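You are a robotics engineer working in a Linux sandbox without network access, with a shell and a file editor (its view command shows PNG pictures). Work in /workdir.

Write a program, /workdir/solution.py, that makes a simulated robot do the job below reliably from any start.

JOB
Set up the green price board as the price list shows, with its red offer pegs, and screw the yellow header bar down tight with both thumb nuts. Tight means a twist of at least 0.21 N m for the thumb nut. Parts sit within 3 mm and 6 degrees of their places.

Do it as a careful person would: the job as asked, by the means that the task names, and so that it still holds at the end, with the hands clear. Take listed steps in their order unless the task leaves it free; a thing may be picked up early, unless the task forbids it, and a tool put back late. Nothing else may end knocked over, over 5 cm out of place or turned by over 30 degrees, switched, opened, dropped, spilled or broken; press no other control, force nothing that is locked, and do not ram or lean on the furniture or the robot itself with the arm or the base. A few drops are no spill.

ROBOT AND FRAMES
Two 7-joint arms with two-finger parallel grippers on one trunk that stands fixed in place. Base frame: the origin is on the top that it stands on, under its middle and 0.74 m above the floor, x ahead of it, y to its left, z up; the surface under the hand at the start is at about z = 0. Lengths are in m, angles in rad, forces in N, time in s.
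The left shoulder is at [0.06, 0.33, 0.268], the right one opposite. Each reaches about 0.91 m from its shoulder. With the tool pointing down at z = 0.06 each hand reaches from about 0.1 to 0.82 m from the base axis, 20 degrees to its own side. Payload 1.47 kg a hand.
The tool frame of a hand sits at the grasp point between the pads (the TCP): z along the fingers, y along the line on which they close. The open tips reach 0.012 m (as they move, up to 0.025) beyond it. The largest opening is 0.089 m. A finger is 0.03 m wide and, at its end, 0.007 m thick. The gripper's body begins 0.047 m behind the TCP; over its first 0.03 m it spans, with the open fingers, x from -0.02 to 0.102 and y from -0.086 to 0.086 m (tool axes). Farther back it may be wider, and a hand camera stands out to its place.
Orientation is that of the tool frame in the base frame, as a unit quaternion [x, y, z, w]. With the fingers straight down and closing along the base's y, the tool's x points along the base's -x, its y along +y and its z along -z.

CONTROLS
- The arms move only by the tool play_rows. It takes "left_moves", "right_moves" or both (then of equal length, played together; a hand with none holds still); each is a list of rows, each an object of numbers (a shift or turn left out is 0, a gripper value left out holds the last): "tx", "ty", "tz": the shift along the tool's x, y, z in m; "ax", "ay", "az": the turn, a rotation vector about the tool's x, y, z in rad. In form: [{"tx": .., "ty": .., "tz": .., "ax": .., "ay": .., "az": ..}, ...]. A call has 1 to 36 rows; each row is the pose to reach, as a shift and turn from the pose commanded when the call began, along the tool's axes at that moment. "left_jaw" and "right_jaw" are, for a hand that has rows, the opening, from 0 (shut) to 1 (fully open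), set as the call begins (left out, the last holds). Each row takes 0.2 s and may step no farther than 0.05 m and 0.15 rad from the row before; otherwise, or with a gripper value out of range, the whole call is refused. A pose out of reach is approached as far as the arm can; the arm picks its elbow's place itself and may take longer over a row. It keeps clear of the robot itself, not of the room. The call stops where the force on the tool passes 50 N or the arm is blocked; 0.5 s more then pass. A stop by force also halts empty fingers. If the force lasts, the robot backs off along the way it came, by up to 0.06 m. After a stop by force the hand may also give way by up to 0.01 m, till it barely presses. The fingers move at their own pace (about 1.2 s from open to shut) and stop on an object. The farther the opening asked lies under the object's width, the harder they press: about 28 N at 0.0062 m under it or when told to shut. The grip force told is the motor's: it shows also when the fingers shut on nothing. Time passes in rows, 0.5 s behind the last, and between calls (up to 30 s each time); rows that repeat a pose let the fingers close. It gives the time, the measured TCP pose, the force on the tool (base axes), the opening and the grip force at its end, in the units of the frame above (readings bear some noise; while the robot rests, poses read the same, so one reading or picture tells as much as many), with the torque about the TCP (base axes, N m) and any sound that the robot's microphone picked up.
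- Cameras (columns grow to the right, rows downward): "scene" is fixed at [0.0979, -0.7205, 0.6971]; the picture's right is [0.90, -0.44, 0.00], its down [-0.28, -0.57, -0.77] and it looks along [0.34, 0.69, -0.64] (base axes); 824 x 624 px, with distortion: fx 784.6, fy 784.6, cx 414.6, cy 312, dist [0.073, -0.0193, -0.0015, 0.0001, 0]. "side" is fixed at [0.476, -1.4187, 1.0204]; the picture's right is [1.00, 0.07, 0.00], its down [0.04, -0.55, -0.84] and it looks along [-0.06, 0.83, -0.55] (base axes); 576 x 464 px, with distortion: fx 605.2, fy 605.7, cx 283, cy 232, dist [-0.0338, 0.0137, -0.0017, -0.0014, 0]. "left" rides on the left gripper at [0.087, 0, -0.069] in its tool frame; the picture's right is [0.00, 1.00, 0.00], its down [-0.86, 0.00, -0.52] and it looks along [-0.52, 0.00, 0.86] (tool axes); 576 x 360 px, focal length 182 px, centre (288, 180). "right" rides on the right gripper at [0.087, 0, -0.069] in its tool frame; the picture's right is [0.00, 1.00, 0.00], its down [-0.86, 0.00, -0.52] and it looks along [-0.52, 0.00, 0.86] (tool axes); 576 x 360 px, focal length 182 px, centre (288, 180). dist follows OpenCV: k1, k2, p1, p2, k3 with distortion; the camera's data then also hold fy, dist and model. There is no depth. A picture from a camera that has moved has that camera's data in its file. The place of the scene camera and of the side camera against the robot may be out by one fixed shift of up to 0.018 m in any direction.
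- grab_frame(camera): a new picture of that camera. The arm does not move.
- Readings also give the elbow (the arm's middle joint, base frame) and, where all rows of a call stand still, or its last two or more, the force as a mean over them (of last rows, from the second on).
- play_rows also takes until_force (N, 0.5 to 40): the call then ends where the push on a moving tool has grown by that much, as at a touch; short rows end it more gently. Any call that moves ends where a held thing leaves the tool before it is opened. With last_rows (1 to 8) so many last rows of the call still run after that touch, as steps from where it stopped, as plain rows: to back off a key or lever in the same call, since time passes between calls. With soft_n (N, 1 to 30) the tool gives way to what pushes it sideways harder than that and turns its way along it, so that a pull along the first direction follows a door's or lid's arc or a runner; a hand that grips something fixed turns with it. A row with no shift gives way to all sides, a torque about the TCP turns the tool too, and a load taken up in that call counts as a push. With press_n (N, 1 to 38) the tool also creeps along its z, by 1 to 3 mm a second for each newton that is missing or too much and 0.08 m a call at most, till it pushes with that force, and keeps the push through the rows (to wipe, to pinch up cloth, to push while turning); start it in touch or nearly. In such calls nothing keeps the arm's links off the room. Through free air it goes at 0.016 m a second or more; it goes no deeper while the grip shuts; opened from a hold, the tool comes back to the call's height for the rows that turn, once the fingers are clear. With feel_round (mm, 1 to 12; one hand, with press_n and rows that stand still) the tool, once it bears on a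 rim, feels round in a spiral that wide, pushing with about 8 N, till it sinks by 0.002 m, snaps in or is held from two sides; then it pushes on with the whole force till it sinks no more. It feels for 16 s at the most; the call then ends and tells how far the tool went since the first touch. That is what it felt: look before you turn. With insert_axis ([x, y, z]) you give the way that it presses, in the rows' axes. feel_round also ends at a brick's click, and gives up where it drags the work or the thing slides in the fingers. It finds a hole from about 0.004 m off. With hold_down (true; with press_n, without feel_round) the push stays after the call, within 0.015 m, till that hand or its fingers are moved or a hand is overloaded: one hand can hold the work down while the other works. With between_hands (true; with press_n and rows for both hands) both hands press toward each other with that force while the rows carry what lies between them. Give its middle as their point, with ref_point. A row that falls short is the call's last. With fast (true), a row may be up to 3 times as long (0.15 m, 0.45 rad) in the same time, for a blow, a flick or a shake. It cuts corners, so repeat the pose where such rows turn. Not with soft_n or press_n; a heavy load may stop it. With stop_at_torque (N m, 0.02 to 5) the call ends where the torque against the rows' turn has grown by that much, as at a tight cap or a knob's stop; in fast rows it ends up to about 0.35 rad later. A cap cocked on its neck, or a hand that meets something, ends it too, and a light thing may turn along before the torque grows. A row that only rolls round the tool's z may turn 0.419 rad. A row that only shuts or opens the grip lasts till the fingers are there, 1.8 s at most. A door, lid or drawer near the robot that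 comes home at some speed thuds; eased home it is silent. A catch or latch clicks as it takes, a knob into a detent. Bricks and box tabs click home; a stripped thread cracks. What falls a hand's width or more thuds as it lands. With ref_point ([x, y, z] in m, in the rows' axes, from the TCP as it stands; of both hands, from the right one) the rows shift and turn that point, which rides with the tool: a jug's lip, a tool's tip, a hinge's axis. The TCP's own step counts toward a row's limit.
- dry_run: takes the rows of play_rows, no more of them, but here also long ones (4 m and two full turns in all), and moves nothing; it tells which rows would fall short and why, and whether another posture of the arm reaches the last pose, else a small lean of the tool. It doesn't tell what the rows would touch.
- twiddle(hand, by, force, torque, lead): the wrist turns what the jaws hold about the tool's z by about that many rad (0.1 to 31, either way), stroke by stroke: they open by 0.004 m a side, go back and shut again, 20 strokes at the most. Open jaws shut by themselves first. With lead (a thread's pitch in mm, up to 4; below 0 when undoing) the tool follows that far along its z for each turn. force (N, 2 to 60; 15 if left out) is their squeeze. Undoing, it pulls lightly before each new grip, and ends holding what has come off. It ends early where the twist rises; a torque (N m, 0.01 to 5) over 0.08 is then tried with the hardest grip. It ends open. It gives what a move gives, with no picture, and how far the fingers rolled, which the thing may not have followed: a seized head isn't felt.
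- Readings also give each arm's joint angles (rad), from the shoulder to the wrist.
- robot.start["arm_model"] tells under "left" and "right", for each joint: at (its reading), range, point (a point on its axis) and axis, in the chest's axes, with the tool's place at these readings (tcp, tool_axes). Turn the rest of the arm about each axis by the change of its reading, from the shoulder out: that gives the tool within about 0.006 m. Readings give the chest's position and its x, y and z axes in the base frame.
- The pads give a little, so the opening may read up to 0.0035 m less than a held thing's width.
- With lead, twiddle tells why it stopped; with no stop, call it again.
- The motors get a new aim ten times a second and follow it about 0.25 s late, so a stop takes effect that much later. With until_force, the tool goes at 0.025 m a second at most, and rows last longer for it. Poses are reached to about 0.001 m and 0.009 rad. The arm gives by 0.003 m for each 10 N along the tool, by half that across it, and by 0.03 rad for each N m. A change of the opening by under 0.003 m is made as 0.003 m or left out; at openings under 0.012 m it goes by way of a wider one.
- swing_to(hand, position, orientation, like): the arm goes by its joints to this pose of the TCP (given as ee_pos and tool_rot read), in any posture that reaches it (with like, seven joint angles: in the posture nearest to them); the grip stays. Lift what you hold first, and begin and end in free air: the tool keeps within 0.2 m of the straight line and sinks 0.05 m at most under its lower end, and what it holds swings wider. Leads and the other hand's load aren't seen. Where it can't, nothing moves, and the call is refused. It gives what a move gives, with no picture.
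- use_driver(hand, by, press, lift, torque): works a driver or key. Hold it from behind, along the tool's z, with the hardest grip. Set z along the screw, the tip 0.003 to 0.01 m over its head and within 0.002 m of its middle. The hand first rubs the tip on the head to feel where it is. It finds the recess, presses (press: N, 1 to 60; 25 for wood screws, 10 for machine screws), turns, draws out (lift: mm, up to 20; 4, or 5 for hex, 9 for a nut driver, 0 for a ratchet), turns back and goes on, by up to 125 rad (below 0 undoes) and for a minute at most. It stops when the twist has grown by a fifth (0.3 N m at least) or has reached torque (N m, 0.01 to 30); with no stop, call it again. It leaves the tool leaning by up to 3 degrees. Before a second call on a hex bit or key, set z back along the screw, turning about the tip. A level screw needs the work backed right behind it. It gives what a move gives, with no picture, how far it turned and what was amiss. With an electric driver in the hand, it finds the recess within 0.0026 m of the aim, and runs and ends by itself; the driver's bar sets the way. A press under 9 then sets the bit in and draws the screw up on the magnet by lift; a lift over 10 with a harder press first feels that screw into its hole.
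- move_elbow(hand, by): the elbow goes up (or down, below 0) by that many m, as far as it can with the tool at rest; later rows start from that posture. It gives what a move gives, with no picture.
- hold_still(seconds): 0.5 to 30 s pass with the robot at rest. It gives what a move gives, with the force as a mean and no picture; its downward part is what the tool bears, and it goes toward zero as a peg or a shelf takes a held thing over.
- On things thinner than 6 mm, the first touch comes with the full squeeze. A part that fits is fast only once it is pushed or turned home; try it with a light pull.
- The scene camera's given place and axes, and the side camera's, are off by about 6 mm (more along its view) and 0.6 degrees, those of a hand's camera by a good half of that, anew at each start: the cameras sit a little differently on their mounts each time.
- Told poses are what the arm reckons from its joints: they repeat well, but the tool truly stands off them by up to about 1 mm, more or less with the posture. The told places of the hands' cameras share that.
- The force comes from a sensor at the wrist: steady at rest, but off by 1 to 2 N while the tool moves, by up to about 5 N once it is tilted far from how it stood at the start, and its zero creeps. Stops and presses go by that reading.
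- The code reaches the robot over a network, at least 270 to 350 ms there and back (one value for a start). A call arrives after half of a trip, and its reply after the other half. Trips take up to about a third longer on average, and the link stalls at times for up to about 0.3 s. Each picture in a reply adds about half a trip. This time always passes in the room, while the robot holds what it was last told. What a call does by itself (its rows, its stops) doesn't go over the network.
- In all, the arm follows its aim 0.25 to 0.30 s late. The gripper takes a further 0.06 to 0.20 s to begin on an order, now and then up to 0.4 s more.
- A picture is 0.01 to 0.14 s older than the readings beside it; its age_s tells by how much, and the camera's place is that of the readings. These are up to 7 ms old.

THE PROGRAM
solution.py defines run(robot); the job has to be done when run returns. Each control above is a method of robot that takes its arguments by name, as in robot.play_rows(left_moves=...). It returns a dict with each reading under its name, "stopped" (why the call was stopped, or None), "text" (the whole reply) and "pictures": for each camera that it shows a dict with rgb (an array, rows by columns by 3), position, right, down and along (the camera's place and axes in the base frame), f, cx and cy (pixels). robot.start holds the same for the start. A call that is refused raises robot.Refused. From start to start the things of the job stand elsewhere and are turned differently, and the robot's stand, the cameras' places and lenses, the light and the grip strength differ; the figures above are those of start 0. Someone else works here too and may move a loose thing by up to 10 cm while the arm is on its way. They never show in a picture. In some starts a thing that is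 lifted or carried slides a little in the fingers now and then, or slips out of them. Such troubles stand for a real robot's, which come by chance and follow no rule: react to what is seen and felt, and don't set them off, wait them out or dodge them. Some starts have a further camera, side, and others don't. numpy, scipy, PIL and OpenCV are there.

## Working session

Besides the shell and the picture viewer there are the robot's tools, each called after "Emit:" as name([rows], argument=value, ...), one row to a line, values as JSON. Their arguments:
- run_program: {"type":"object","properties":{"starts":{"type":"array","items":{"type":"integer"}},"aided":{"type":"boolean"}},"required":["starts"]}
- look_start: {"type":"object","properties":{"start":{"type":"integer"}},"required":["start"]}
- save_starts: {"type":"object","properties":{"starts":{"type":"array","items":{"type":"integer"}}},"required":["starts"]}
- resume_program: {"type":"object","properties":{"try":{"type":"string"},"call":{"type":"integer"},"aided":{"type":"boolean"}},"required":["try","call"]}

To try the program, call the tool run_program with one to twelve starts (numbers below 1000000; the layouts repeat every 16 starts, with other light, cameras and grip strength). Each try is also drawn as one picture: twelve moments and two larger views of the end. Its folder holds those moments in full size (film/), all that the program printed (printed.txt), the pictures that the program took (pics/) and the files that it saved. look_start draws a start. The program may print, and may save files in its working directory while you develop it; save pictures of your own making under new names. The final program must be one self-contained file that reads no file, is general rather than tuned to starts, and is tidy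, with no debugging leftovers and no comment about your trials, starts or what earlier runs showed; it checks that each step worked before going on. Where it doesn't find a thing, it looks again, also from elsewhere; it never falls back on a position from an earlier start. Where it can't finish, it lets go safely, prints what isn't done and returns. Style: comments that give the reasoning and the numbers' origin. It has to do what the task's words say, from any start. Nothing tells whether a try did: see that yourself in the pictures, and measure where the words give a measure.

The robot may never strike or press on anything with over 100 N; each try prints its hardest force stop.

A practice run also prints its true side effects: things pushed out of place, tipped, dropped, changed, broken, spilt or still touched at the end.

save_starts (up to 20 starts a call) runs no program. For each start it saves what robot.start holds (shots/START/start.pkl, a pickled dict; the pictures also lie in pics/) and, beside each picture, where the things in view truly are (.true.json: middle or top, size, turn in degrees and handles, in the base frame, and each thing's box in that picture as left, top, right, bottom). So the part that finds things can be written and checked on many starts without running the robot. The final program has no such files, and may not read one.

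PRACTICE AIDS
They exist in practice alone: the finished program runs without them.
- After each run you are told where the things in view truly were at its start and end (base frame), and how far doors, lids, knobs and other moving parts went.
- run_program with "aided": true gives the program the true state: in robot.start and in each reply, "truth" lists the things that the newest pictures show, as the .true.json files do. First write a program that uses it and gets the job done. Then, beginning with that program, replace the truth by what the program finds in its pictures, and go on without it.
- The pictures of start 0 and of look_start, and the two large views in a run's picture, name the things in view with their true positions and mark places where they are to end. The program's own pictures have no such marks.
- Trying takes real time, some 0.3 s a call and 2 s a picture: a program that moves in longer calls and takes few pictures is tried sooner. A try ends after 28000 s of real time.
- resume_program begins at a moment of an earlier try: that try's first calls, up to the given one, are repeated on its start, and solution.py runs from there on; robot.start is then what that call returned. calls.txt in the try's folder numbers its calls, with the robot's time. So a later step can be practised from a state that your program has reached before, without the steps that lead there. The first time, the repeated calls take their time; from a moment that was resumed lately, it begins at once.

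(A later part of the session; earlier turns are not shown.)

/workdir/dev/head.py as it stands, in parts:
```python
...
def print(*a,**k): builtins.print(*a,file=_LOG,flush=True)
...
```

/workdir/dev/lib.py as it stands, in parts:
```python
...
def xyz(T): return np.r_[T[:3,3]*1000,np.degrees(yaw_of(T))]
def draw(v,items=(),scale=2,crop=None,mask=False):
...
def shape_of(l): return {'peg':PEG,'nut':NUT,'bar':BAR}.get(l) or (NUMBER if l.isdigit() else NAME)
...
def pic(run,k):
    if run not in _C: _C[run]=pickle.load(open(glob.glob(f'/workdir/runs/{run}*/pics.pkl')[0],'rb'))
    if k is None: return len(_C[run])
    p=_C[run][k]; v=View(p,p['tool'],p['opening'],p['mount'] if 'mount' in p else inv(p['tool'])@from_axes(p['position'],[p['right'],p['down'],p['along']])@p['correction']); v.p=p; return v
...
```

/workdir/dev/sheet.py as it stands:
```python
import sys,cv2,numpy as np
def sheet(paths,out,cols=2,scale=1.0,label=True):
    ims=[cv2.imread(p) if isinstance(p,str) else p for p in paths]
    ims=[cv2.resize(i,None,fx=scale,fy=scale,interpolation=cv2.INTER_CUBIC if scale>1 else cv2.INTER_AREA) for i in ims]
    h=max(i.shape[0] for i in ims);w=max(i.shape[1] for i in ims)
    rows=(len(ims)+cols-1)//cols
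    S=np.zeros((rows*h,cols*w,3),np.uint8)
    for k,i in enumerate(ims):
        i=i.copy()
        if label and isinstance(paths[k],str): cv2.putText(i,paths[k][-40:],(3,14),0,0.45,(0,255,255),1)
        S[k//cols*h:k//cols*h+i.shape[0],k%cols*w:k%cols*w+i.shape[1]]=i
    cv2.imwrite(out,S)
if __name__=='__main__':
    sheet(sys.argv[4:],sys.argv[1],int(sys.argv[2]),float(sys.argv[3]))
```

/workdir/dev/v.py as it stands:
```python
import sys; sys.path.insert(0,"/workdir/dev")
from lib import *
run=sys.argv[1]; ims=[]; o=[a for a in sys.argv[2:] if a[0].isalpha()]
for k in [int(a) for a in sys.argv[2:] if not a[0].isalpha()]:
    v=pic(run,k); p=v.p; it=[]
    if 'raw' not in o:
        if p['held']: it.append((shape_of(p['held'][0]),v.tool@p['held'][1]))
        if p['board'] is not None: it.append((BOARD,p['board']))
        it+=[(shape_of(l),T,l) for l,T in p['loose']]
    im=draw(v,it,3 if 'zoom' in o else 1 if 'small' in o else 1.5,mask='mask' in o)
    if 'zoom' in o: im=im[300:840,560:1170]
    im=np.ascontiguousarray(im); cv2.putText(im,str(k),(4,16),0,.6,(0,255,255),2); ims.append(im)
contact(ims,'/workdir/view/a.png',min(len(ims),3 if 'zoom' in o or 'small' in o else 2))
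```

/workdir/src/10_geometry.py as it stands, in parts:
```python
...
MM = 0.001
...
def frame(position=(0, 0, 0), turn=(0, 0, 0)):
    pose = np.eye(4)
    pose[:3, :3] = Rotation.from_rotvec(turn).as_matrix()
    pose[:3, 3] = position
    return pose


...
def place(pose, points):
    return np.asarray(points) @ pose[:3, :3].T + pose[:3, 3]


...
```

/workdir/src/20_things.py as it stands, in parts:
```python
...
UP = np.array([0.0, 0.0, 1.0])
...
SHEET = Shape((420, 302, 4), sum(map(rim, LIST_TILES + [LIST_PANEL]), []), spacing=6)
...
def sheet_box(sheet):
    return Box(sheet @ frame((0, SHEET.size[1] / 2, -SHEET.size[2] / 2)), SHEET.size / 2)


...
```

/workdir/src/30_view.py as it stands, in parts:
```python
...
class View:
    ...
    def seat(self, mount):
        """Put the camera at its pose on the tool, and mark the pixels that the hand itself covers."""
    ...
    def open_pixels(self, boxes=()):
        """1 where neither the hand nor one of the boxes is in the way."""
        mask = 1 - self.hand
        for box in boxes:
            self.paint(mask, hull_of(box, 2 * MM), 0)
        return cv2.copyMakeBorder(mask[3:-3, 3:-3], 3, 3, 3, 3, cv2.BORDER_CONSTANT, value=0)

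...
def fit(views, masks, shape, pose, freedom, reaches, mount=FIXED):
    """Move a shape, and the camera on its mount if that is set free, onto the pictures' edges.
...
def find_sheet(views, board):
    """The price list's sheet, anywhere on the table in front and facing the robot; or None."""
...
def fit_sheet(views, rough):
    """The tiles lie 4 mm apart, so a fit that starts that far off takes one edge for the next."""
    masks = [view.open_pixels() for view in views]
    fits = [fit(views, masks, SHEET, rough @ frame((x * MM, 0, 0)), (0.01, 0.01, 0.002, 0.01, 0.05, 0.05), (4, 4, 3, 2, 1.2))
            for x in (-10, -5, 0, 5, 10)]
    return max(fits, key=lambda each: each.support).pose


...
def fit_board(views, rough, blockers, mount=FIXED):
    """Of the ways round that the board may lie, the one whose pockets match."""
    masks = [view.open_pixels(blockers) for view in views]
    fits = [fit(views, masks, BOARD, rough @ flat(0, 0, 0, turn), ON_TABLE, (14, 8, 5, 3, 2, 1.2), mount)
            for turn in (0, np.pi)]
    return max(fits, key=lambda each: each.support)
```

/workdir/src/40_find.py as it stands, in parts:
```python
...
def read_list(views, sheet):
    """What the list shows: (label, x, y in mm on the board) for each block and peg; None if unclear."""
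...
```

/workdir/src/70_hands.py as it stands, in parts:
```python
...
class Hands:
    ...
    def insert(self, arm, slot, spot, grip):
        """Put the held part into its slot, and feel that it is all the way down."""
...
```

```bash
cd /workdir; ls -la runs/025_start16 | head -12; grep -v '^  *in place\|board \[\|  grip\|close look' runs/025_start21/log.txt | cut -c1-170 | head -120
```

```text
total 2484
drwxr-xr-x  4 agent agent    4096 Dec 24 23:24 .
drwxr-xr-x 35 agent agent    4096 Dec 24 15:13 ..
-rw-r--r--  1 agent agent  277337 Jan  1  1970 calls.txt
drwxr-xr-x  2 agent agent    4096 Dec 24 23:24 film
-rw-r--r--  1 agent agent 1500160 Jan  1  1970 film.png
-rw-r--r--  1 agent agent  407830 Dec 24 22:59 log.txt
drwxr-xr-x  2 agent agent  245760 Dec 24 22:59 pics
-rw-r--r--  1 agent agent       0 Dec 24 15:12 printed.txt
-rw-r--r--  1 agent agent   84152 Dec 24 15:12 solution.py
#0#1#2#3#4#5#6#7#8#9calibrate right 4 [396.2, 4.2, 0.0, -89.2] 0.95 [ 1.5 -4.4 -1.2] [3.6 4.  2.1]
#10#11#12#13calibrate left 4 [395.8, 3.9, 0.0, -89.3] 0.96 [1.3 4.  8. ] [-0.9 -3.  -0.1]
list ['pine', '1', '2', '0', 'peg', 'softener', '1', '7', '5', 'drink mix', '3', '4', '9', 'peg'] [520.6, -0.1, 0.9, -90.4] ['0', '1', '1', '2', '3', '4', '5', '6', '7', 
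plan 3 left [329.3, 313.6, -0.0, -111.0] grip [0.0, 0.0, 35.2, 180.0] -1.00 to [-12.0, -82.0, 11.0, -0.0] 1.9 t 146.6 
  in hand [-0.3 -0.2  0. ] 0.75 free [-0.9 -0.1  0.4] [ 0.1 -0.5 -0.1] 0.99
  press [0.1, -0.7, -0.1, -0.1] [-3.1  1.9 -6.4]
plan 9 right [227.6, 213.6, -0.0, -70.9] grip [0.0, 0.0, 35.2, -0.0] -1.00 to [50.0, -82.0, 11.0, -0.0] 3.1 t 113.3 
  in hand [-0.5  0.6  0. ] 0.67 free [-1.8  0.5  0.7] [ 0.  -1.6 -0.2] 0.93
  press [0.7, 0.2, -0.2, -0.3] [-1.9 -1.4 -5.3]
plan 4 right [329.8, 188.5, 0.0, -114.4] grip [0.0, 0.0, 35.2, -0.0] -1.00 to [19.0, -82.0, 11.0, -0.0] 3.8 t 252.7 
  in hand [-0.4  0.8  0. ] 0.75 free [-1.7  0.6  0.6] [-0.  -1.4 -0.2] 0.95
  press [0.5, 0.3, -0.4, -0.2] [-2.9 -2.3 -7.6]
plan 5 left [506.6, 242.6, 0.0, -88.4] grip [0.0, 0.0, 35.2, 180.0] -1.00 to [50.0, -30.0, 11.0, -0.0] 2.8 t 216.2 
  in hand [-0.6  0.3  0. ] 0.85 free [-0.7  0.3 -0. ] [ 0.1 -0.2 -0.2] 1.00
  press [-0.4, -0.4, 0.0, 0.2] [-2.1  1.6 -5.8]
plan 1 left [413.4, 250.7, -0.0, -104.3] grip [0.0, 0.0, 35.2, 180.0] -1.00 to [-12.0, -30.0, 11.0, -0.0] 1.8 t 327.7 
  in hand [ 0.5 -0.2  0. ] 0.70 free [-0.3 -0.1  0.3] [ 0. -1. -0.] 0.95
  press [0.2, -0.0, 0.0, -0.1] [-1.6  1.1 -4.5]
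plan 0 left [460.2, 164.3, 0.0, -80.2] grip [0.0, 0.0, 35.2, 180.0] -1.00 to [50.0, 22.0, 11.0, -0.0] 4.5 t 356.7 
  in hand [-0.2 -0.   0. ] 0.71 free [-1.   0.   0.3] [ 0.1 -1.1 -0.1] 0.96
  press [0.5, -0.3, -0.3, 0.4] [-1.8  1.7 -5.6]
plan 7 left [213.5, 143.0, 0.0, -106.3] grip [0.0, 0.0, 35.2, 180.0] -1.00 to [19.0, -30.0, 11.0, -0.0] 1.6 t 385.2 
  in hand [-0.1  0.3  0. ] 0.69 free [-1.1  0.4  0.4] [ 0.1 -0.9 -0.2] 0.95
  press [0.3, -0.1, -0.2, -0.2] [-1.5  1.  -4.5]
plan 1 left [198.5, 59.4, 0.0, -87.3] grip [0.0, 0.0, 35.2, 180.0] -1.00 to [-12.0, 22.0, 11.0, -0.0] 3.7 t 415.1 
  in hand [-0.  0.  0.] 0.83 free [-0.4  0.1  0.1] [ 0.1 -0.4 -0.1] 0.99
  press [0.3, -0.3, -0.1, 0.0] [-2.2  1.7 -6.2]
plan drink mix left [212.5, -150.5, 0.0, -105.0] grip [0.0, 0.0, 35.2, 180.0] -1.00 to [-62.0, -82.0, 11.0, -0.0] 12.6 t 441.9 
  in hand [-1.  0.  0.] 0.85 free [-0.4  0.  -0.8] [ 0.  -0.1  0. ] 0.91
  press [0.2, 0.1, 0.2, -0.3] [-0.9  1.3 -5.1]
plan pine left [315.4, -161.2, 0.0, -90.3] grip [0.0, 0.0, 35.2, 180.0] -1.00 to [-62.0, 22.0, 11.0, -0.0] 7.8 t 469.5 
  in hand [0.2 0.1 0. ] 0.80 free [ 0.4  0.  -0.5] [ 0.1 -0.2 -0.2] 0.98
  press [0.3, -0.4, 0.3, 0.1] [-0.9  1.5 -4.5]
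plan softener left [421.3, -155.5, 0.0, -74.2] grip [0.0, 0.0, 35.2, 180.0] -1.00 to [-62.0, -30.0, 11.0, -0.0] 15.1 t 496.6 
TROUBLE BoardLost the board is not where it was [365.0, 66.0, 105.6, 91.1]
#46  set down [-0.4, -0.2, -0.1, -0.0]
plan softener right [236.0, 2.0, 0.0, -89.0] grip [0.0, 0.0, 35.2, -0.0] -1.00 to [-62.0, -30.0, 11.0, -0.0] 1.5 t 292.4 
plan 2 left [249.0, 335.8, 0.0, -122.7] grip [-0.0, 7.6, 34.5, -90.0] -0.97 to [236.0, 2.0, 0.0, -135.0] 1.3 t 535.0 SHIFT
  set down [0.5, -0.3, -0.3, 0.0]
plan 2 left [236.0, 2.0, 0.0, -135.0] grip [0.0, 0.0, 35.2, 180.0] -1.00 to [19.0, 22.0, 11.0, -0.0] 2.5 t 589.8 
  in hand [ 0.2 -0.5  0. ] 0.45 free [-1.1 -0.5  1.1] [ 0.  -0.7  0.1] 0.95
TROUBLE Trouble the 2 is not in the hand as it should be [418.5, -14.6, 105.3, 90.6]
#51  set down [0.1, 0.1, -0.1, -0.0]
plan softener right [217.5, -72.3, 0.0, -89.1] grip [0.0, 0.0, 35.2, -0.0] -1.00 to [-62.0, -30.0, 11.0, -0.0] 1.5 t 561.0 
  in hand [-0.1  0.3  0. ] 0.80 free [ 0.   0.3 -0.6] [ 0.  -0.9 -0.1] 0.87
  press [0.5, 0.2, 0.2, 0.3] [-1.9 -1.  -4.7]
plan 2 right [235.9, 1.9, 0.0, -90.0] grip [0.0, 0.0, 35.2, -0.0] -1.00 to [19.0, 22.0, 11.0, -0.0] 2.2 t 661.5 
  in hand [-0.2  0.6  0. ] 0.89 free [-0.5  0.5 -0.3] [-0.  -1.  -0.2] 0.97
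  press [-0.0, -0.1, 0.3, 0.0] [-1.6 -0.9 -4.9]
left []
plan peg right [143.4, 56.6, -0.0, 0.0] grip [0.0, 0.0, 34.5, -90.0] -1.00 to [83.0, -82.0, 11.0, 90.0] 1.8 t 686.8 
  in hand [-0.   0.4  0. ] 0.73 free [-0.2  0.5  1.7] [0.  6.3 0. ] 0.85
  SLID
  press [0.2, 0.3, 1.4, -0.0] [-2.7 -0.9 -5.9]
plan peg right [218.7, -337.1, -0.0, -0.0] grip [6.5, -0.0, 36.9, 180.0] -0.97 to [236.0, 2.0, 0.0, 45.0] 1.3 t 714.9 SHIFT
  set down [0.1, 0.1, 0.3, -0.2]
plan peg right [236.0, 2.0, 0.0, 45.0] grip [0.0, 0.0, 34.5, -150.0] -1.00 to [83.0, 22.0, 11.0, 150.0] 2.5 t 748.0 
plan peg right [236.1, 1.6, -0.0, 0.0] grip [0.0, 0.0, 34.5, -120.0] -1.00 to [83.0, 22.0, 11.0, 120.0] 2.5 t 751.6 
  in hand [0.2 0.8 0. ] 0.69 free [0.2 0.5 1.8] [ 0.8  6.6 -0.2] 0.90
  SLID
  press [-0.0, 0.3, 1.6, -0.1] [-2.1 -1.1 -5.2]
  NOT IN PLACE
left []
plan bar right [335.9, -241.3, -0.0, -178.9] grip [0.0, 0.0, 28.2, -0.0] -1.00 to [0.0, 87.0, 18.0, -0.0] 17.0 t 778.0 
TROUBLE BoardLost the board is not where it was [483.6, 5.5, 97.7, -89.4]
#68  set down [0.2, 0.4, -0.2, -0.1]
plan bar left [236.0, 2.0, 0.0, -89.0] grip [0.0, 0.0, 28.2, 180.0] -1.00 to [0.0, 87.0, 18.0, -0.0] 17.0 t 628.5 
TROUBLE BoardLost the board is not where it was [483.6, 5.7, 97.2, 91.0]
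#71  set down [0.5, -0.2, -0.2, -0.1]
plan bar left [236.0, 2.0, 0.0, -88.9] grip [0.0, 0.0, 28.2, -0.0] -1.00 to [0.0, 87.0, 18.0, -0.0] 18.1 t 853.5 
TROUBLE BoardLost the board is not where it was [483.3, 5.7, 98.2, -89.0]
#74  set down [-0.2, 0.1, -0.4, 0.0]
plan bar right [236.0, 2.0, 0.0, -89.0] grip [0.0, 0.0, 28.2, 180.0] -1.00 to [0.0, 87.0, 18.0, -0.0] 18.1 t 819.1 
TROUBLE BoardLost the board is not where it was [483.5, 5.2, 98.1, 91.0]
#77  set down [-0.6, -0.4, 0.4, 0.0]
plan bar right [236.0, 2.0, 0.0, -89.0] grip [0.0, 0.0, 28.2, -0.0] -1.00 to [0.0, 87.0, 18.0, -0.0] 21.0 t 937.1 
TROUBLE BoardLost the board is not where it was [482.9, 5.7, 97.9, -89.0]
#80  set down [0.3, -0.2, -0.1, -0.1]
plan bar left [236.0, 2.0, 0.0, -89.0] grip [0.0, 0.0, 28.2, 180.0] -1.00 to [0.0, 87.0, 18.0, -0.0] 21.0 t 897.9 
TROUBLE BoardLost the board is not where it was [483.1, 4.9, 97.7, 91.1]
#83  set down [-0.1, -0.1, -0.1, -0.0]
plan bar left [236.0, 2.0, 0.0, -88.9] grip [0.0, 0.0, 28.2, -0.0] -1.00 to [0.0, 87.0, 18.0, -0.0] 22.1 t 1013.1 
left ['bar']
plan nut right [530.1, -291.0, -0.0, 0.0] grip [0.0, 0.0, 30.0, 180.0] -1.00 to [-80.0, 87.0, 37.5, -120.0] 10.3 t 979.5 
  in hand [-0.3  0.4  0. ] 0.81 free [-1.9  0.3  0.7] [ 0.  -2.3 -0. ] 0.90
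  press [0.9, -0.2, 0.2, -0.3] [ 0.2 -3.1 -5.7]
  strokes -0.8999999999999999 3.15
  stroke 0.64 turns [482.0, 85.6, 65.8, 150.5] [-0.05, 0.13, 0.04] 0.0272
  stroke 1.29 turns [482.0, 85.8, 65.7, 150.5] [0.02, 0.08, 0.02] 0.028
  stroke 1.93 turns [481.6, 86.1, 63.8, 150.5] [0.06, 0.05, 0.03] 0.028
  stroke 2.58 turns [481.9, 85.9, 63.9, 150.9] [0.03, 0.03, -0.01] 0.0272
  stroke 3.22 turns [481.9, 86.0, 62.9, 150.5] [0.02, 0.09, -0.02] 0.0277
  stroke 3.87 turns [481.6, 86.2, 62.2, 150.6] [0.06, 0.05, 0.03] 0.028
  stroke 4.51 turns [481.7, 86.2, 61.5, 150.3] [-0.02, 0.07, 0.03] 0.0277
  stroke 5.16 turns [482.0, 86.0, 60.9, 150.8] [0.0, 0.04, 0.04] 0.0272
  stroke 5.80 turns [482.1, 85.9, 60.1, 150.5] [-0.03, 0.05, 0.03] 0.0277
  stopped stopped in row 11 (right hand): the torque grew by the amount asked; the commanded pose is now the measured one
  stroke 5.95 turns [481.5, 86.3, 60.0, -31.0] [0.01, 0.05, -0.14] 0.028
  stopped stopped in row 19 (right hand): the torque grew by the amount asked; the commanded pose is now the measured one
  tighten 0.35 False -0.04 [481.8, 86.4, 60.0, -6.3]
  NOT IN PLACE
plan nut right [156.3, -174.2, -0.0, -0.0] grip [3.2, 5.6, 31.3, -120.0] -0.97 to [236.0, 2.0, 0.0, -0.0] 1.8 t 1210.8 SHIFT
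  set down [-0.4, 0.3, 0.1, 0.0]
plan nut right [236.0, 2.0, 0.0, -0.0] grip [0.0, 0.0, 30.0, -120.0] -1.00 to [80.0, 87.0, 37.5, 60.0] 5.5 t 1244.3 
  in hand [0.8 0.2 0. ] 0.78 free [-1.3  0.1  1. ] [ 0.4 -3.   0. ] 0.91
  SLID
  press [-0.7, 0.0, 1.2, -0.3] [-2.1  1.2 -4.5]
  strokes -2.85 2.6999999999999997
  stroke 0.88 turns [483.2, -74.4, 65.7, 56.5] [-0.01, 0.06, 0.0] 0.0272
  stroke 1.77 turns [482.3, -75.8, 63.8, 56.1] [0.01, 0.14, 0.03] 0.028
  stroke 2.65 turns [482.7, -75.6, 62.5, 56.2] [0.02, 0.08, 0.03] 0.0272
  stroke 3.53 turns [483.1, -75.0, 62.1, 56.4] [0.01, 0.06, 0.02] 0.028
  stroke 4.42 turns [483.0, -74.7, 61.0, 56.5] [0.02, 0.07, 0.02] 0.0277
  stroke 5.30 turns [482.9, -75.0, 60.1, 56.5] [-0.08, -0.08, 0.03] 0.0272
  stopped stopped in row 15 (right hand): the torque grew by the amount asked; the commanded pose is now the measured one
  stroke 5.96 turns [484.2, -75.2, 59.1, 138.2] [0.08, 0.03, -0.16] 0.028
  stopped stopped in row 19 (right hand): the torque grew by the amount asked; the commanded pose is now the measured one
  tighten 0.35 False -0.07 [481.9, -74.1, 59.5, -16.0]
  NOT IN PLACE
left []
```

```bash
cd /workdir && grep -n "plan 0\|plan 9\|plan 4" runs/025_start16/log.txt | head -5 | cut -c1-150; grep -v '^  *in place\|board \[\|  grip\|close look' runs/025_start16/log.txt | cut -c1-170 | awk '/^plan 0/{c++} c>0 && c<4' | head -24; echo; tail -4 runs/025_start16/log.txt | cut -c1-200; echo ----18; cut -c1-200 runs/025_start18/log.txt | head -3; echo ----23; grep -v '^  *in place\|board \[\|  grip\|close look\|^search\|stroke ' runs/025_start23/log.txt | cut -c1-190 | head -100
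```

```text
31:#24plan 4 left [382.8, 194.7, -0.0, -61.7] grip [0.0, 0.0, 35.2, 180.0] -1.00 to [19.0, -82.0, 11.0, -0.0] 9.2 t 275.5 
99:plan 9 left [175.6, 229.6, -0.0, -102.5] grip [-0.0, 7.6, 34.5, -90.0] -0.97 to [224.0, 2.0, 0.0, -135.0] 1.3 t 644.5 SHIFT
103:plan 9 left [224.0, 2.0, 0.0, -135.0] grip [0.0, 0.0, 35.2, -0.0] -1.00 to [50.0, -82.0, 11.0, -0.0] 11.9 t 677.3 
111:plan 0 left [489.3, 172.3, -0.0, -79.7] grip [-0.0, -11.4, 32.0, 90.0] -0.87 to [224.0, 2.0, 0.0, 45.0] 5.9 t 706.4 SHIFT
114:plan 0 left [489.3, 173.3, -0.0, -79.6] grip [0.0, -11.4, 32.0, 90.0] -0.87 to [224.0, 2.0, 0.0, 45.0] 5.9 t 720.4 SHIFT
plan 0 left [489.3, 172.3, -0.0, -79.7] grip [-0.0, -11.4, 32.0, 90.0] -0.87 to [224.0, 2.0, 0.0, 45.0] 5.9 t 706.4 SHIFT
#54search left [400. 160. 200.] ['0', '6', '8', 'bar', 'nut', 'nut', 'peg', 'peg']
plan 0 left [489.3, 173.3, -0.0, -79.6] grip [0.0, -11.4, 32.0, 90.0] -0.87 to [224.0, 2.0, 0.0, 45.0] 5.9 t 720.4 SHIFT
#56search left [400. 160. 200.] ['0', '6', '8', 'bar', 'nut', 'nut', 'peg', 'peg']
plan 0 left [489.5, 173.2, 0.0, -78.9] grip [0.0, -11.4, 32.0, 90.0] -0.87 to [224.0, 2.0, 0.0, 45.0] 5.9 t 735.4 SHIFT
#58search left [400. 160. 200.] ['0', '6', '8', 'bar', 'nut', 'nut', 'peg', 'peg']

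#3501  close look []
#3502search left [400. 160. 200.] ['0', '6', '8', '8', 'bar', 'nut', 'nut', 'peg', 'peg']
plan 0 left [489.4, 173.2, 0.0, -79.2] grip [0.0, -11.4, 32.0, 90.0] -0.87 to [224.0, 2.0, 0.0, 45.0] 5.9 t 26889.1 SHIFT
#3503  close look []
----18
#0#1#2#3#4#5#6#7#8#9calibrate right 4 [401.4, 13.4, -0.0, -171.0] 0.97 [-3.6  1.9 -4.1] [ 0.2 -4.1  1.8]
#10#11#12#13calibrate left 4 [401.5, 12.8, -0.0, -171.2] 0.95 [-3.1  1.6 -6.2] [7.  6.  2.7]
list None [526.1, 19.4, -4.1, -90.0] ['0', '1', '1', '2', '3', '4', '5', '6', '7', '8', '9', 'nut', 'nut', 'peg', 'peg', 'pine', 'softener']
----23
#0#1#2#3#4#5#6#7#8#9calibrate right 4 [398.6, -87.0, -0.0, -85.4] 0.95 [-1.   2.6  2.8] [ 6.  -0.9  2.5]
#10#11#12#13calibrate left 4 [398.0, -87.7, 0.0, -85.2] 0.97 [1.  2.9 3. ] [2.6 5.2 2.3]
list ['pine', '1', '2', '0', 'peg', 'softener', '1', '7', '5', 'drink mix', '3', '4', '9', 'peg'] [529.3, -79.6, 0.7, -90.2] ['0', '1', '1', '2', '3', '4', '5', '6', '7', '8', '9', 'bar', 'n
plan 3 left [314.6, 228.1, 0.0, -103.0] grip [0.0, 0.0, 35.2, 180.0] -1.00 to [-12.0, -82.0, 11.0, -0.0] 1.7 t 140.1 
  in hand [-0.6  0.   0. ] 0.98 free [-0.7 -0.1 -0.5] [ 0.1 -0.8 -0.1] 0.97
  press [-0.4, -0.2, 0.3, -0.1] [-2.1  0.8 -5. ]
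plan 4 left [371.4, 64.8, 0.0, -102.3] grip [0.0, 0.0, 35.2, 180.0] -1.00 to [19.0, -82.0, 11.0, -0.0] 3.3 t 196.6 
  in hand [-0.3 -0.1  0. ] 0.80 free [-1.1 -0.1  0.1] [ 0.1 -1.2 -0.2] 0.94
  press [-0.0, -0.1, 0.0, 0.3] [-2.6  0.8 -6.4]
plan pine left [325.0, -254.5, -0.0, -82.5] grip [0.0, 0.0, 35.2, 180.0] -1.00 to [-62.0, 22.0, 11.0, -0.0] 6.7 t 224.7 
  in hand [-0.4 -0.1  0. ] 0.88 free [ 0.4 -0.  -1. ] [-0. -0. -0.] 0.95
  press [0.9, -0.4, 0.2, -0.1] [-1.9  1.4 -6.3]
plan 5 left [469.9, 138.4, 0.0, -95.0] grip [0.0, 0.0, 35.2, 180.0] -1.00 to [50.0, -30.0, 11.0, -0.0] 7.8 t 255.6 
  in hand [-0.6  0.1  0. ] 0.96 free [-0.7  0.1 -0.2] [ 0.1 -0.4 -0.2] 0.98
  press [0.3, 0.1, 0.1, 0.5] [-2.9  1.2 -7.7]
plan 1 left [418.3, 136.0, -0.0, -94.2] grip [0.0, 0.0, 35.2, 180.0] -1.00 to [-12.0, 22.0, 11.0, -0.0] 5.9 t 288.3 
  stopped stopped in row 16 (left hand): the held thing left the tool; the commanded pose is now the measured one
SLIP 1 [418.9, -73.6, 105.7, 94.6] 308.4 clock: 308.4
left_ee_pos: [0.4189, -0.0736, 0.1057]
left_tool_rot: [0.735, -0.678, 0.0, 0.004]
left_force: [-0.1, -0.2, 0.0]
left_ft_torque: [0.04, -0.01, -0.01]
left_opening: 0.0
left_finger_force: 22.7
left_joint angles: [0.693, 0.379, 0.162, 1.922, -0.072, 0.845, -0.599]
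left_elbow: [0.175, 0.2231, 0.521]
right_ee_pos: [0.2292, -0.4994, 0.35]
right_tool_rot: [-0.382, 0.924, -0.001, -0.001]
righ
#27#28['0', '1', '2', '6', '7', '8', '9', 'bar', 'nut', 'nut', 'peg', 'peg', 'softener']
skipped
plan 9 left [177.4, 120.9, -0.0, -56.2] grip [0.0, 0.0, 35.2, 180.0] -1.00 to [50.0, -82.0, 11.0, -0.0] 8.1 t 315.0 
  in hand [-0.5  0.2  0. ] 0.99 free [-0.3  0.1 -0.6] [ 0.1 -0.5 -0. ] 0.98
  press [-0.1, 0.0, 0.3, 0.3] [-2.7  0.6 -6.3]
plan 1 left [318.4, 94.2, 0.0, -81.8] grip [0.0, 0.0, 35.2, 180.0] -1.00 to [-12.0, -30.0, 11.0, -0.0] 9.7 t 351.1 
  in hand [-0.3 -0.   0. ] 0.99 free [-0.2 -0.1 -0.4] [ 0.1 -0.4 -0.2] 0.96
  press [1.2, -0.5, -32.6, -0.2] [ 1.3 -0.1 -5.5]
  stopped stopped in row 2 (left hand): it sank and bears again, or is held from two sides; the commanded pose is now the measured one
  feel [-0.0, -2.3, -6.6, -0.6] [ 0.1 -0.1 -0.6]
  stopped stopped in row 2 (left hand): it sank and bears again, or is held from two sides; the commanded pose is now the measured one
  feel [-1.1, -0.4, 0.2, 0.3] [ 0.5 -0.4 -1.2]
plan 7 left [221.0, 65.4, 0.0, -124.2] grip [0.0, 0.0, 35.2, 180.0] -1.00 to [19.0, -30.0, 11.0, -0.0] 11.6 t 392.3 
  in hand [-0.5 -0.2  0. ] 0.75 free [-1.2 -0.2  0.2] [ 0.1 -0.8 -0.1] 0.94
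  press [-0.3, -0.3, 0.3, -0.3] [-1.7  0.3 -4.6]
plan 0 left [474.8, 91.7, 0.0, -87.8] grip [0.0, 0.0, 35.2, 180.0] -1.00 to [50.0, 22.0, 11.0, -0.0] 14.4 t 424.4 
  in hand [ 0.9 -0.3  0. ] 0.72 free [-0.9  0.   2.6] [ 0.  -1.2 -0.1] 0.93
  SLID
  press [-0.1, -0.3, -0.1, -0.3] [-0.8  0.2 -1.4]
plan softener left [463.1, -252.3, -0.0, -96.3] grip [0.0, 0.0, 35.2, 180.0] -1.00 to [-62.0, -30.0, 11.0, -0.0] 16.5 t 454.9 
  in hand [-0.2 -0.3  0. ] 0.73 free [-0.5 -0.3 -0.2] [-0.1 -0.7 -0.3] 0.91
  press [1.5, -0.8, -35.5, 0.2] [ 0.1  0.3 -5. ]
  stopped stopped in row 2 (left hand): it sank and bears again, or is held from two sides; the commanded pose is now the measured one
  feel [-1.1, -0.8, -29.4, 1.0] [ 0.6 -0.2 -1. ]
  feel [2.5, -1.1, -29.1, 1.7] [ 0.7 -1.6 -6.7]
TROUBLE Trouble the left arm did not get through: None [361.8, -27.2, 99.2, 94.6]
#43  set down [0.2, -0.3, -0.3, -0.1]
plan softener right [296.0, 50.0, 0.0, -85.2] grip [0.0, 0.0, 35.2, -0.0] -1.00 to [-62.0, -30.0, 11.0, -0.0] 1.6 t 108.2 
  in hand [-0.8  0.2  0. ] 0.78 free [-0.3  0.2 -1.2] [-0.  -0.8  0.2] 0.83
  press [0.3, 0.5, -28.7, 0.0] [-0.8 -1.  -5.8]
  feel [-0.6, -0.1, -28.7, 1.3] [-0.3  1.2 -7.9]
  feel [-1.3, 2.9, -28.9, 0.8] [ 1.4 -0.7 -6.8]
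TROUBLE Trouble the right arm did not get through: None [361.8, -29.8, 99.5, -84.9]
#46  set down [-0.2, 0.4, -0.1, 0.0]
plan softener right [332.0, 62.0, 0.0, -85.3] grip [0.0, 0.0, 35.2, 180.0] -1.00 to [-62.0, -30.0, 11.0, -0.0] 2.5 t 604.9 
  in hand [-0.4 -0.6  0. ] 0.92 free [ 0.  -0.7 -0.9] [-0.1 -0.5 -0.3] 0.88
  press [-0.7, -0.9, -29.0, -0.2] [ 1.3  1.3 -5.8]
  feel [-2.3, 0.7, -29.0, 1.1] [ 1.7 -0.9 -8.3]
  feel [0.1, 0.9, -28.9, 1.0] [ 0.9 -1.1 -8.1]
TROUBLE Trouble the right arm did not get through: None [362.0, -29.8, 98.3, 94.5]
#49  set down [-0.6, -0.2, -0.2, 0.0]
plan softener left [296.0, 50.0, 0.0, -85.2] grip [0.0, 0.0, 35.2, -0.0] -1.00 to [-62.0, -30.0, 11.0, -0.0] 2.6 t 529.5 
  in hand [ 0.2 -0.1  0. ] 0.83 free [ 0.1 -0.1 -0.8] [ 0.  -1.2  0. ] 0.85
  press [0.4, 1.3, -28.7, 0.3] [ 0.7 -0.1 -5.5]
  feel [-0.4, 0.0, -28.9, 0.8] [-0.3  2.  -5.8]
  feel [0.2, 2.6, -28.7, 0.8] [ 1.6  0.1 -7.8]
TROUBLE Trouble the left arm did not get through: None [362.4, -28.2, 98.8, -85.2]
#52  set down [0.5, -0.2, -0.3, -0.0]
plan softener left [308.0, 50.0, 0.0, -85.5] grip [0.0, 0.0, 35.2, 180.0] -1.00 to [-62.0, -30.0, 11.0, -0.0] 5.5 t 767.0 
  in hand [-0.1  0.1  0. ] 0.76 free [-0.   0.  -0.6] [-0.  -0.6 -0.1] 0.95
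  press [0.8, -0.3, -29.2, 0.2] [ 0.2  0.3 -5.5]
  feel [2.2, 1.0, -29.0, 1.0] [ 0.8 -1.9 -7.3]
  feel [1.6, -2.0, -28.8, 0.7] [-1.3  0.8 -9.4]
TROUBLE Trouble the left arm did not get through: None [362.5, -26.9, 98.1, 95.1]
#55  set down [0.4, 0.5, 0.2, -0.1]
plan softener right [296.0, 50.0, 0.0, -84.9] grip [0.0, 0.0, 35.2, -0.0] -1.00 to [-62.0, -30.0, 11.0, -0.0] 5.6 t 688.4 
  in hand [-0.3  0.   0. ] 0.84 free [ 0.3  0.  -1.8] [-0.1 -1.3  0.3] 0.81
  press [0.9, 0.8, -28.8, 0.3] [ 0.3 -1.  -5.6]
  feel [-0.5, 0.1, -28.7, 1.0] [-1.1  1.3 -7.7]
  feel [-0.4, 3.1, -28.7, 0.5] [ 1.8  0.1 -6. ]
left ['2', 'softener', 'drink mix']
plan peg right [327.3, -324.9, -0.0, -0.0] grip [0.0, 0.0, 34.5, 180.0] -1.00 to [83.0, -82.0, 11.0, 180.0] 1.8 t 914.0 
SLIP softener [327.2, -324.6, 34.8, 180.0] 932.8 clock: 932.8
left_ee_pos: [0.2306, 0.4996, 0.3503]
left_tool_rot: [0.385, 0.923, -0.001, 0.002]
left_force: [0.8, -0.6, 0.0]
left_mean force: [0.72, -0.62, -0.09]
left_ft_torque: [0.13, 0.13, -0.01]
left_opening: 0.04
left_finger_force: 0.1
left_joint angles: [-0.709, -0.808, -0.047, 2.346, -0.03, 1.602, 1.609]
```

```bash
cd /workdir && tail -qn1 runs/025_start21/log.txt runs/025_start23/log.txt runs/025_start18/log.txt; ls -la --time-style=full-iso runs/025_start*/log.txt runs/025_start*/solution.py | cut -c30-; grep -n -B3 "BoardLost" runs/025_start21/log.txt | grep "board \[" | cut -c1-100; rm -rf runs/025_start16/pics/0[1-9]* runs/025_start16/pics/[1-9]* 2>/dev/null; df -h /workdir | tail -1; python dev/v.py 025_start21 45 67 50 62 small
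```

```text
real 1124 cpu 122
real 1178 cpu 127
real 143 cpu 40
30 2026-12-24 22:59:34.668540392 +0000 runs/025_start16/log.txt
52 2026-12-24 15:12:58.954558455 +0000 runs/025_start16/solution.py
88 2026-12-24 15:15:26.972540392 +0000 runs/025_start18/log.txt
52 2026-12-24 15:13:02.032191664 +0000 runs/025_start18/solution.py
18 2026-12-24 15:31:46.688540392 +0000 runs/025_start21/log.txt
52 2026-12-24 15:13:01.130242326 +0000 runs/025_start21/solution.py
72 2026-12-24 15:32:40.916841688 +0000 runs/025_start23/log.txt
52 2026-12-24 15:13:01.013926149 +0000 runs/025_start23/solution.py
87-#45  board [-0.7, -0.3, 0.0, 0.2] 0.94 48
149-#67  board [-0.4, -0.3, 0.0, -0.3] 0.96 48
155-#70  board [0.2, 0.3, -0.0, -0.6] 0.98 51
161-#73  board [0.5, -0.8, 0.0, -0.5] 0.64 59
167-#76  board [-0.9, -1.2, 0.0, -0.1] 1.00 56
173-#79  board [-0.0, -0.3, 0.0, -0.3] 0.96 46
179-#82  board [0.1, 0.1, -0.0, -0.4] 0.98 50
/dev/vda        252G  2.4G   79G   3% /
```

View /workdir/view/a.png

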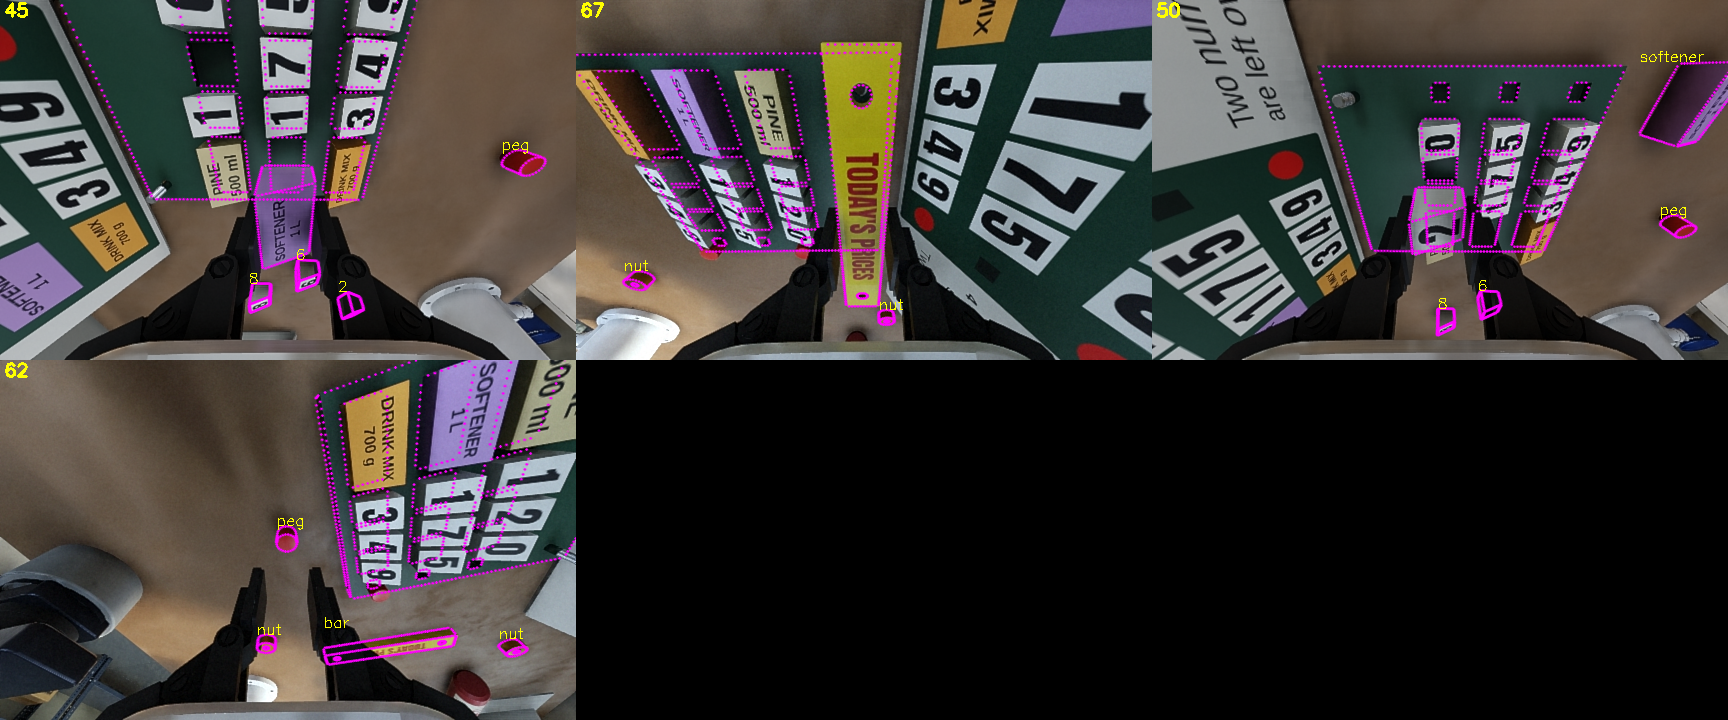

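```bash
cd /workdir && cat > dev/t_list.py <<'E'
import sys; sys.path.insert(0,'/workdir/dev')
from lib import *
run=sys.argv[1]; n=int(sys.argv[2]); vs=[pic(run,k) for k in range(n)]
sheet=vs[-1].p['sheet']; board=vs[-1].p['board']; print(xyz(sheet))
for side in('right','left'):
    cal=[v for v in vs[6:] if v.p['cam']==side]
    f=fit_board(cal,board,[sheet_box(sheet)],(0.004,)*6); m=cal[0].p['mount']@f.correction
    for v in vs:
        if v.p['cam']==side: v.seat(m)
t=time.time(); s2=find_sheet(vs[:6],f.pose); print('again',xyz(s2),time.time()-t); t=time.time(); s3=find_sheet(vs,f.pose); print('all',xyz(s3),time.time()-t)
for s in (sheet,s2,s3):
  for fr in ((0.01, 0.01, 0.002, 0.01, 0.05, 0.05),):
    for dx in (-5,0,5):
        g=fit(vs,[v.open_pixels() for v in vs],SHEET,s@frame((dx*MM,0,0)),fr, (4,4,3, 2, 1.2)); print(dx,xyz(g.pose),'%.2f'%g.support,read_list(vs,g.pose) is not None)
ims=[np.ascontiguousarray(draw(vs[i],[(SHEET,fit_sheet(vs,sheet))],1.5)) for i in (1,4)]
contact(ims,'/workdir/view/a.png',2)
E
python dev/t_list.py 025_start18 14; grep -n "peg\|nut" runs/025_start21/log.txt | grep "in place\|close look" | cut -c1-150 | head -20; grep -n "^#[0-9]*  board" runs/025_start21/log.txt | tail -14 | cut -c1-80
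```

```text
[522.25  20.     0.   -88.81]
again [529.25  16.5    0.   -88.81] 4.945072412490845
all [527.5   18.25   0.   -89.52] 9.594095230102539
-5 [524.99  21.91  -1.55 -88.36] 0.45 False
0 [526.12  19.41  -4.03 -89.99] 0.57 False
5 [526.15  19.41  -4.1  -89.99] 0.57 False
-5 [529.79  19.71   0.7  -90.29] 0.78 True
0 [529.79  19.71   0.7  -90.29] 0.78 True
5 [529.09  15.68   1.45 -89.73] 0.63 True
-5 [529.78  19.72   0.71 -90.29] 0.78 True
0 [529.79  19.71   0.7  -90.29] 0.78 True
5 [529.77  19.68   0.72 -90.28] 0.78 True
121:#58  close look [('peg', '[143.9, 56.6, -0.0, 0.0]', '1.26')]
128:  in place peg ('[1.1, 0.4, -0.0, 0.0]', '1.40')
130:#61  close look [('peg', '[216.9, -335.8, -0.0, 0.0]', '1.43')]
136:#63  close look [('peg', '[236.1, 1.3, -0.0, -0.0]', '1.51')]
143:  in place peg None
188:#86  close look [('nut', '[530.5, -288.9, -0.0, -0.0]', '1.38')]
208:  in place nut None
211:#89  close look [('nut', '[157.9, -174.4, -0.0, -0.0]', '1.22')]
215:#90  close look [('nut', '[236.4, 1.3, -0.0, 0.0]', '1.38')]
233:  in place nut None
127:#60  board [-0.1, 0.0, 0.0, 0.0] 0.96 91
138:#64  board [0.6, 0.3, 0.0, -0.2] 0.99 88
142:#65  board [0.1, -0.1, 0.0, 0.2] 0.96 67
149:#67  board [-0.4, -0.3, 0.0, -0.3] 0.96 48
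155:#70  board [0.2, 0.3, -0.0, -0.6] 0.98 51
161:#73  board [0.5, -0.8, 0.0, -0.5] 0.64 59
167:#76  board [-0.9, -1.2, 0.0, -0.1] 1.00 56
173:#79  board [-0.0, -0.3, 0.0, -0.3] 0.96 46
179:#82  board [0.1, 0.1, -0.0, -0.4] 0.98 50
185:#85  board [0.4, -0.3, 0.0, -0.5] 0.66 58
190:#87  board [-1.0, 1.0, 0.0, -0.2] 0.96 107
207:#88  board [-0.1, 0.8, 0.0, 0.4] 0.70 73
217:#91  board [0.7, -2.3, 0.0, -0.3] 0.98 120
232:#92  board [-0.5, 0.5, 0.0, -0.3] 0.93 80
```

View /workdir/view/a.png

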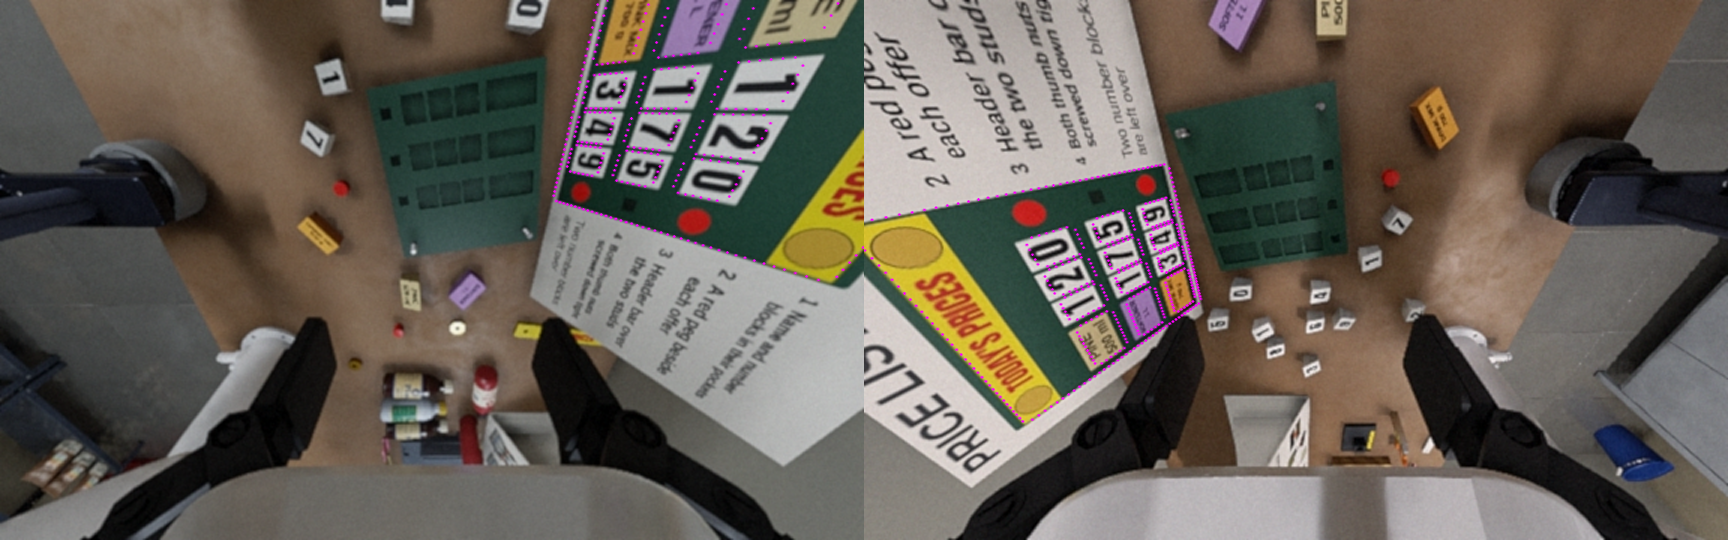

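```bash
cd /workdir && cat > dev/z.py <<'E'
import sys; sys.path.insert(0,"/workdir/dev")
from lib import *
# zoom on held part / last mounted part: z.py RUN k...
run=sys.argv[1]; ims=[]
for k in map(int,sys.argv[2:]):
    v=pic(run,k); p=v.p
    if p['held']: l,T=p['held'][0],v.tool@p['held'][1]
    else: l,T=p['mounted'][-1][0],p['board']@p['mounted'][-1][1]
    sh=shape_of(l); c=place(T,UP*sh.size[2]/2)
    for it in ([],[(sh,T)]):
        im=np.ascontiguousarray(draw(v,it,5,crop=(c,170))); cv2.putText(im,str(k),(4,16),0,.6,(0,255,255),2); ims.append(im)
contact(ims,'/workdir/view/a.png',4)
E
python dev/z.py 025_start21 59 64 87 91 65 88
```

```text
(no output)
```

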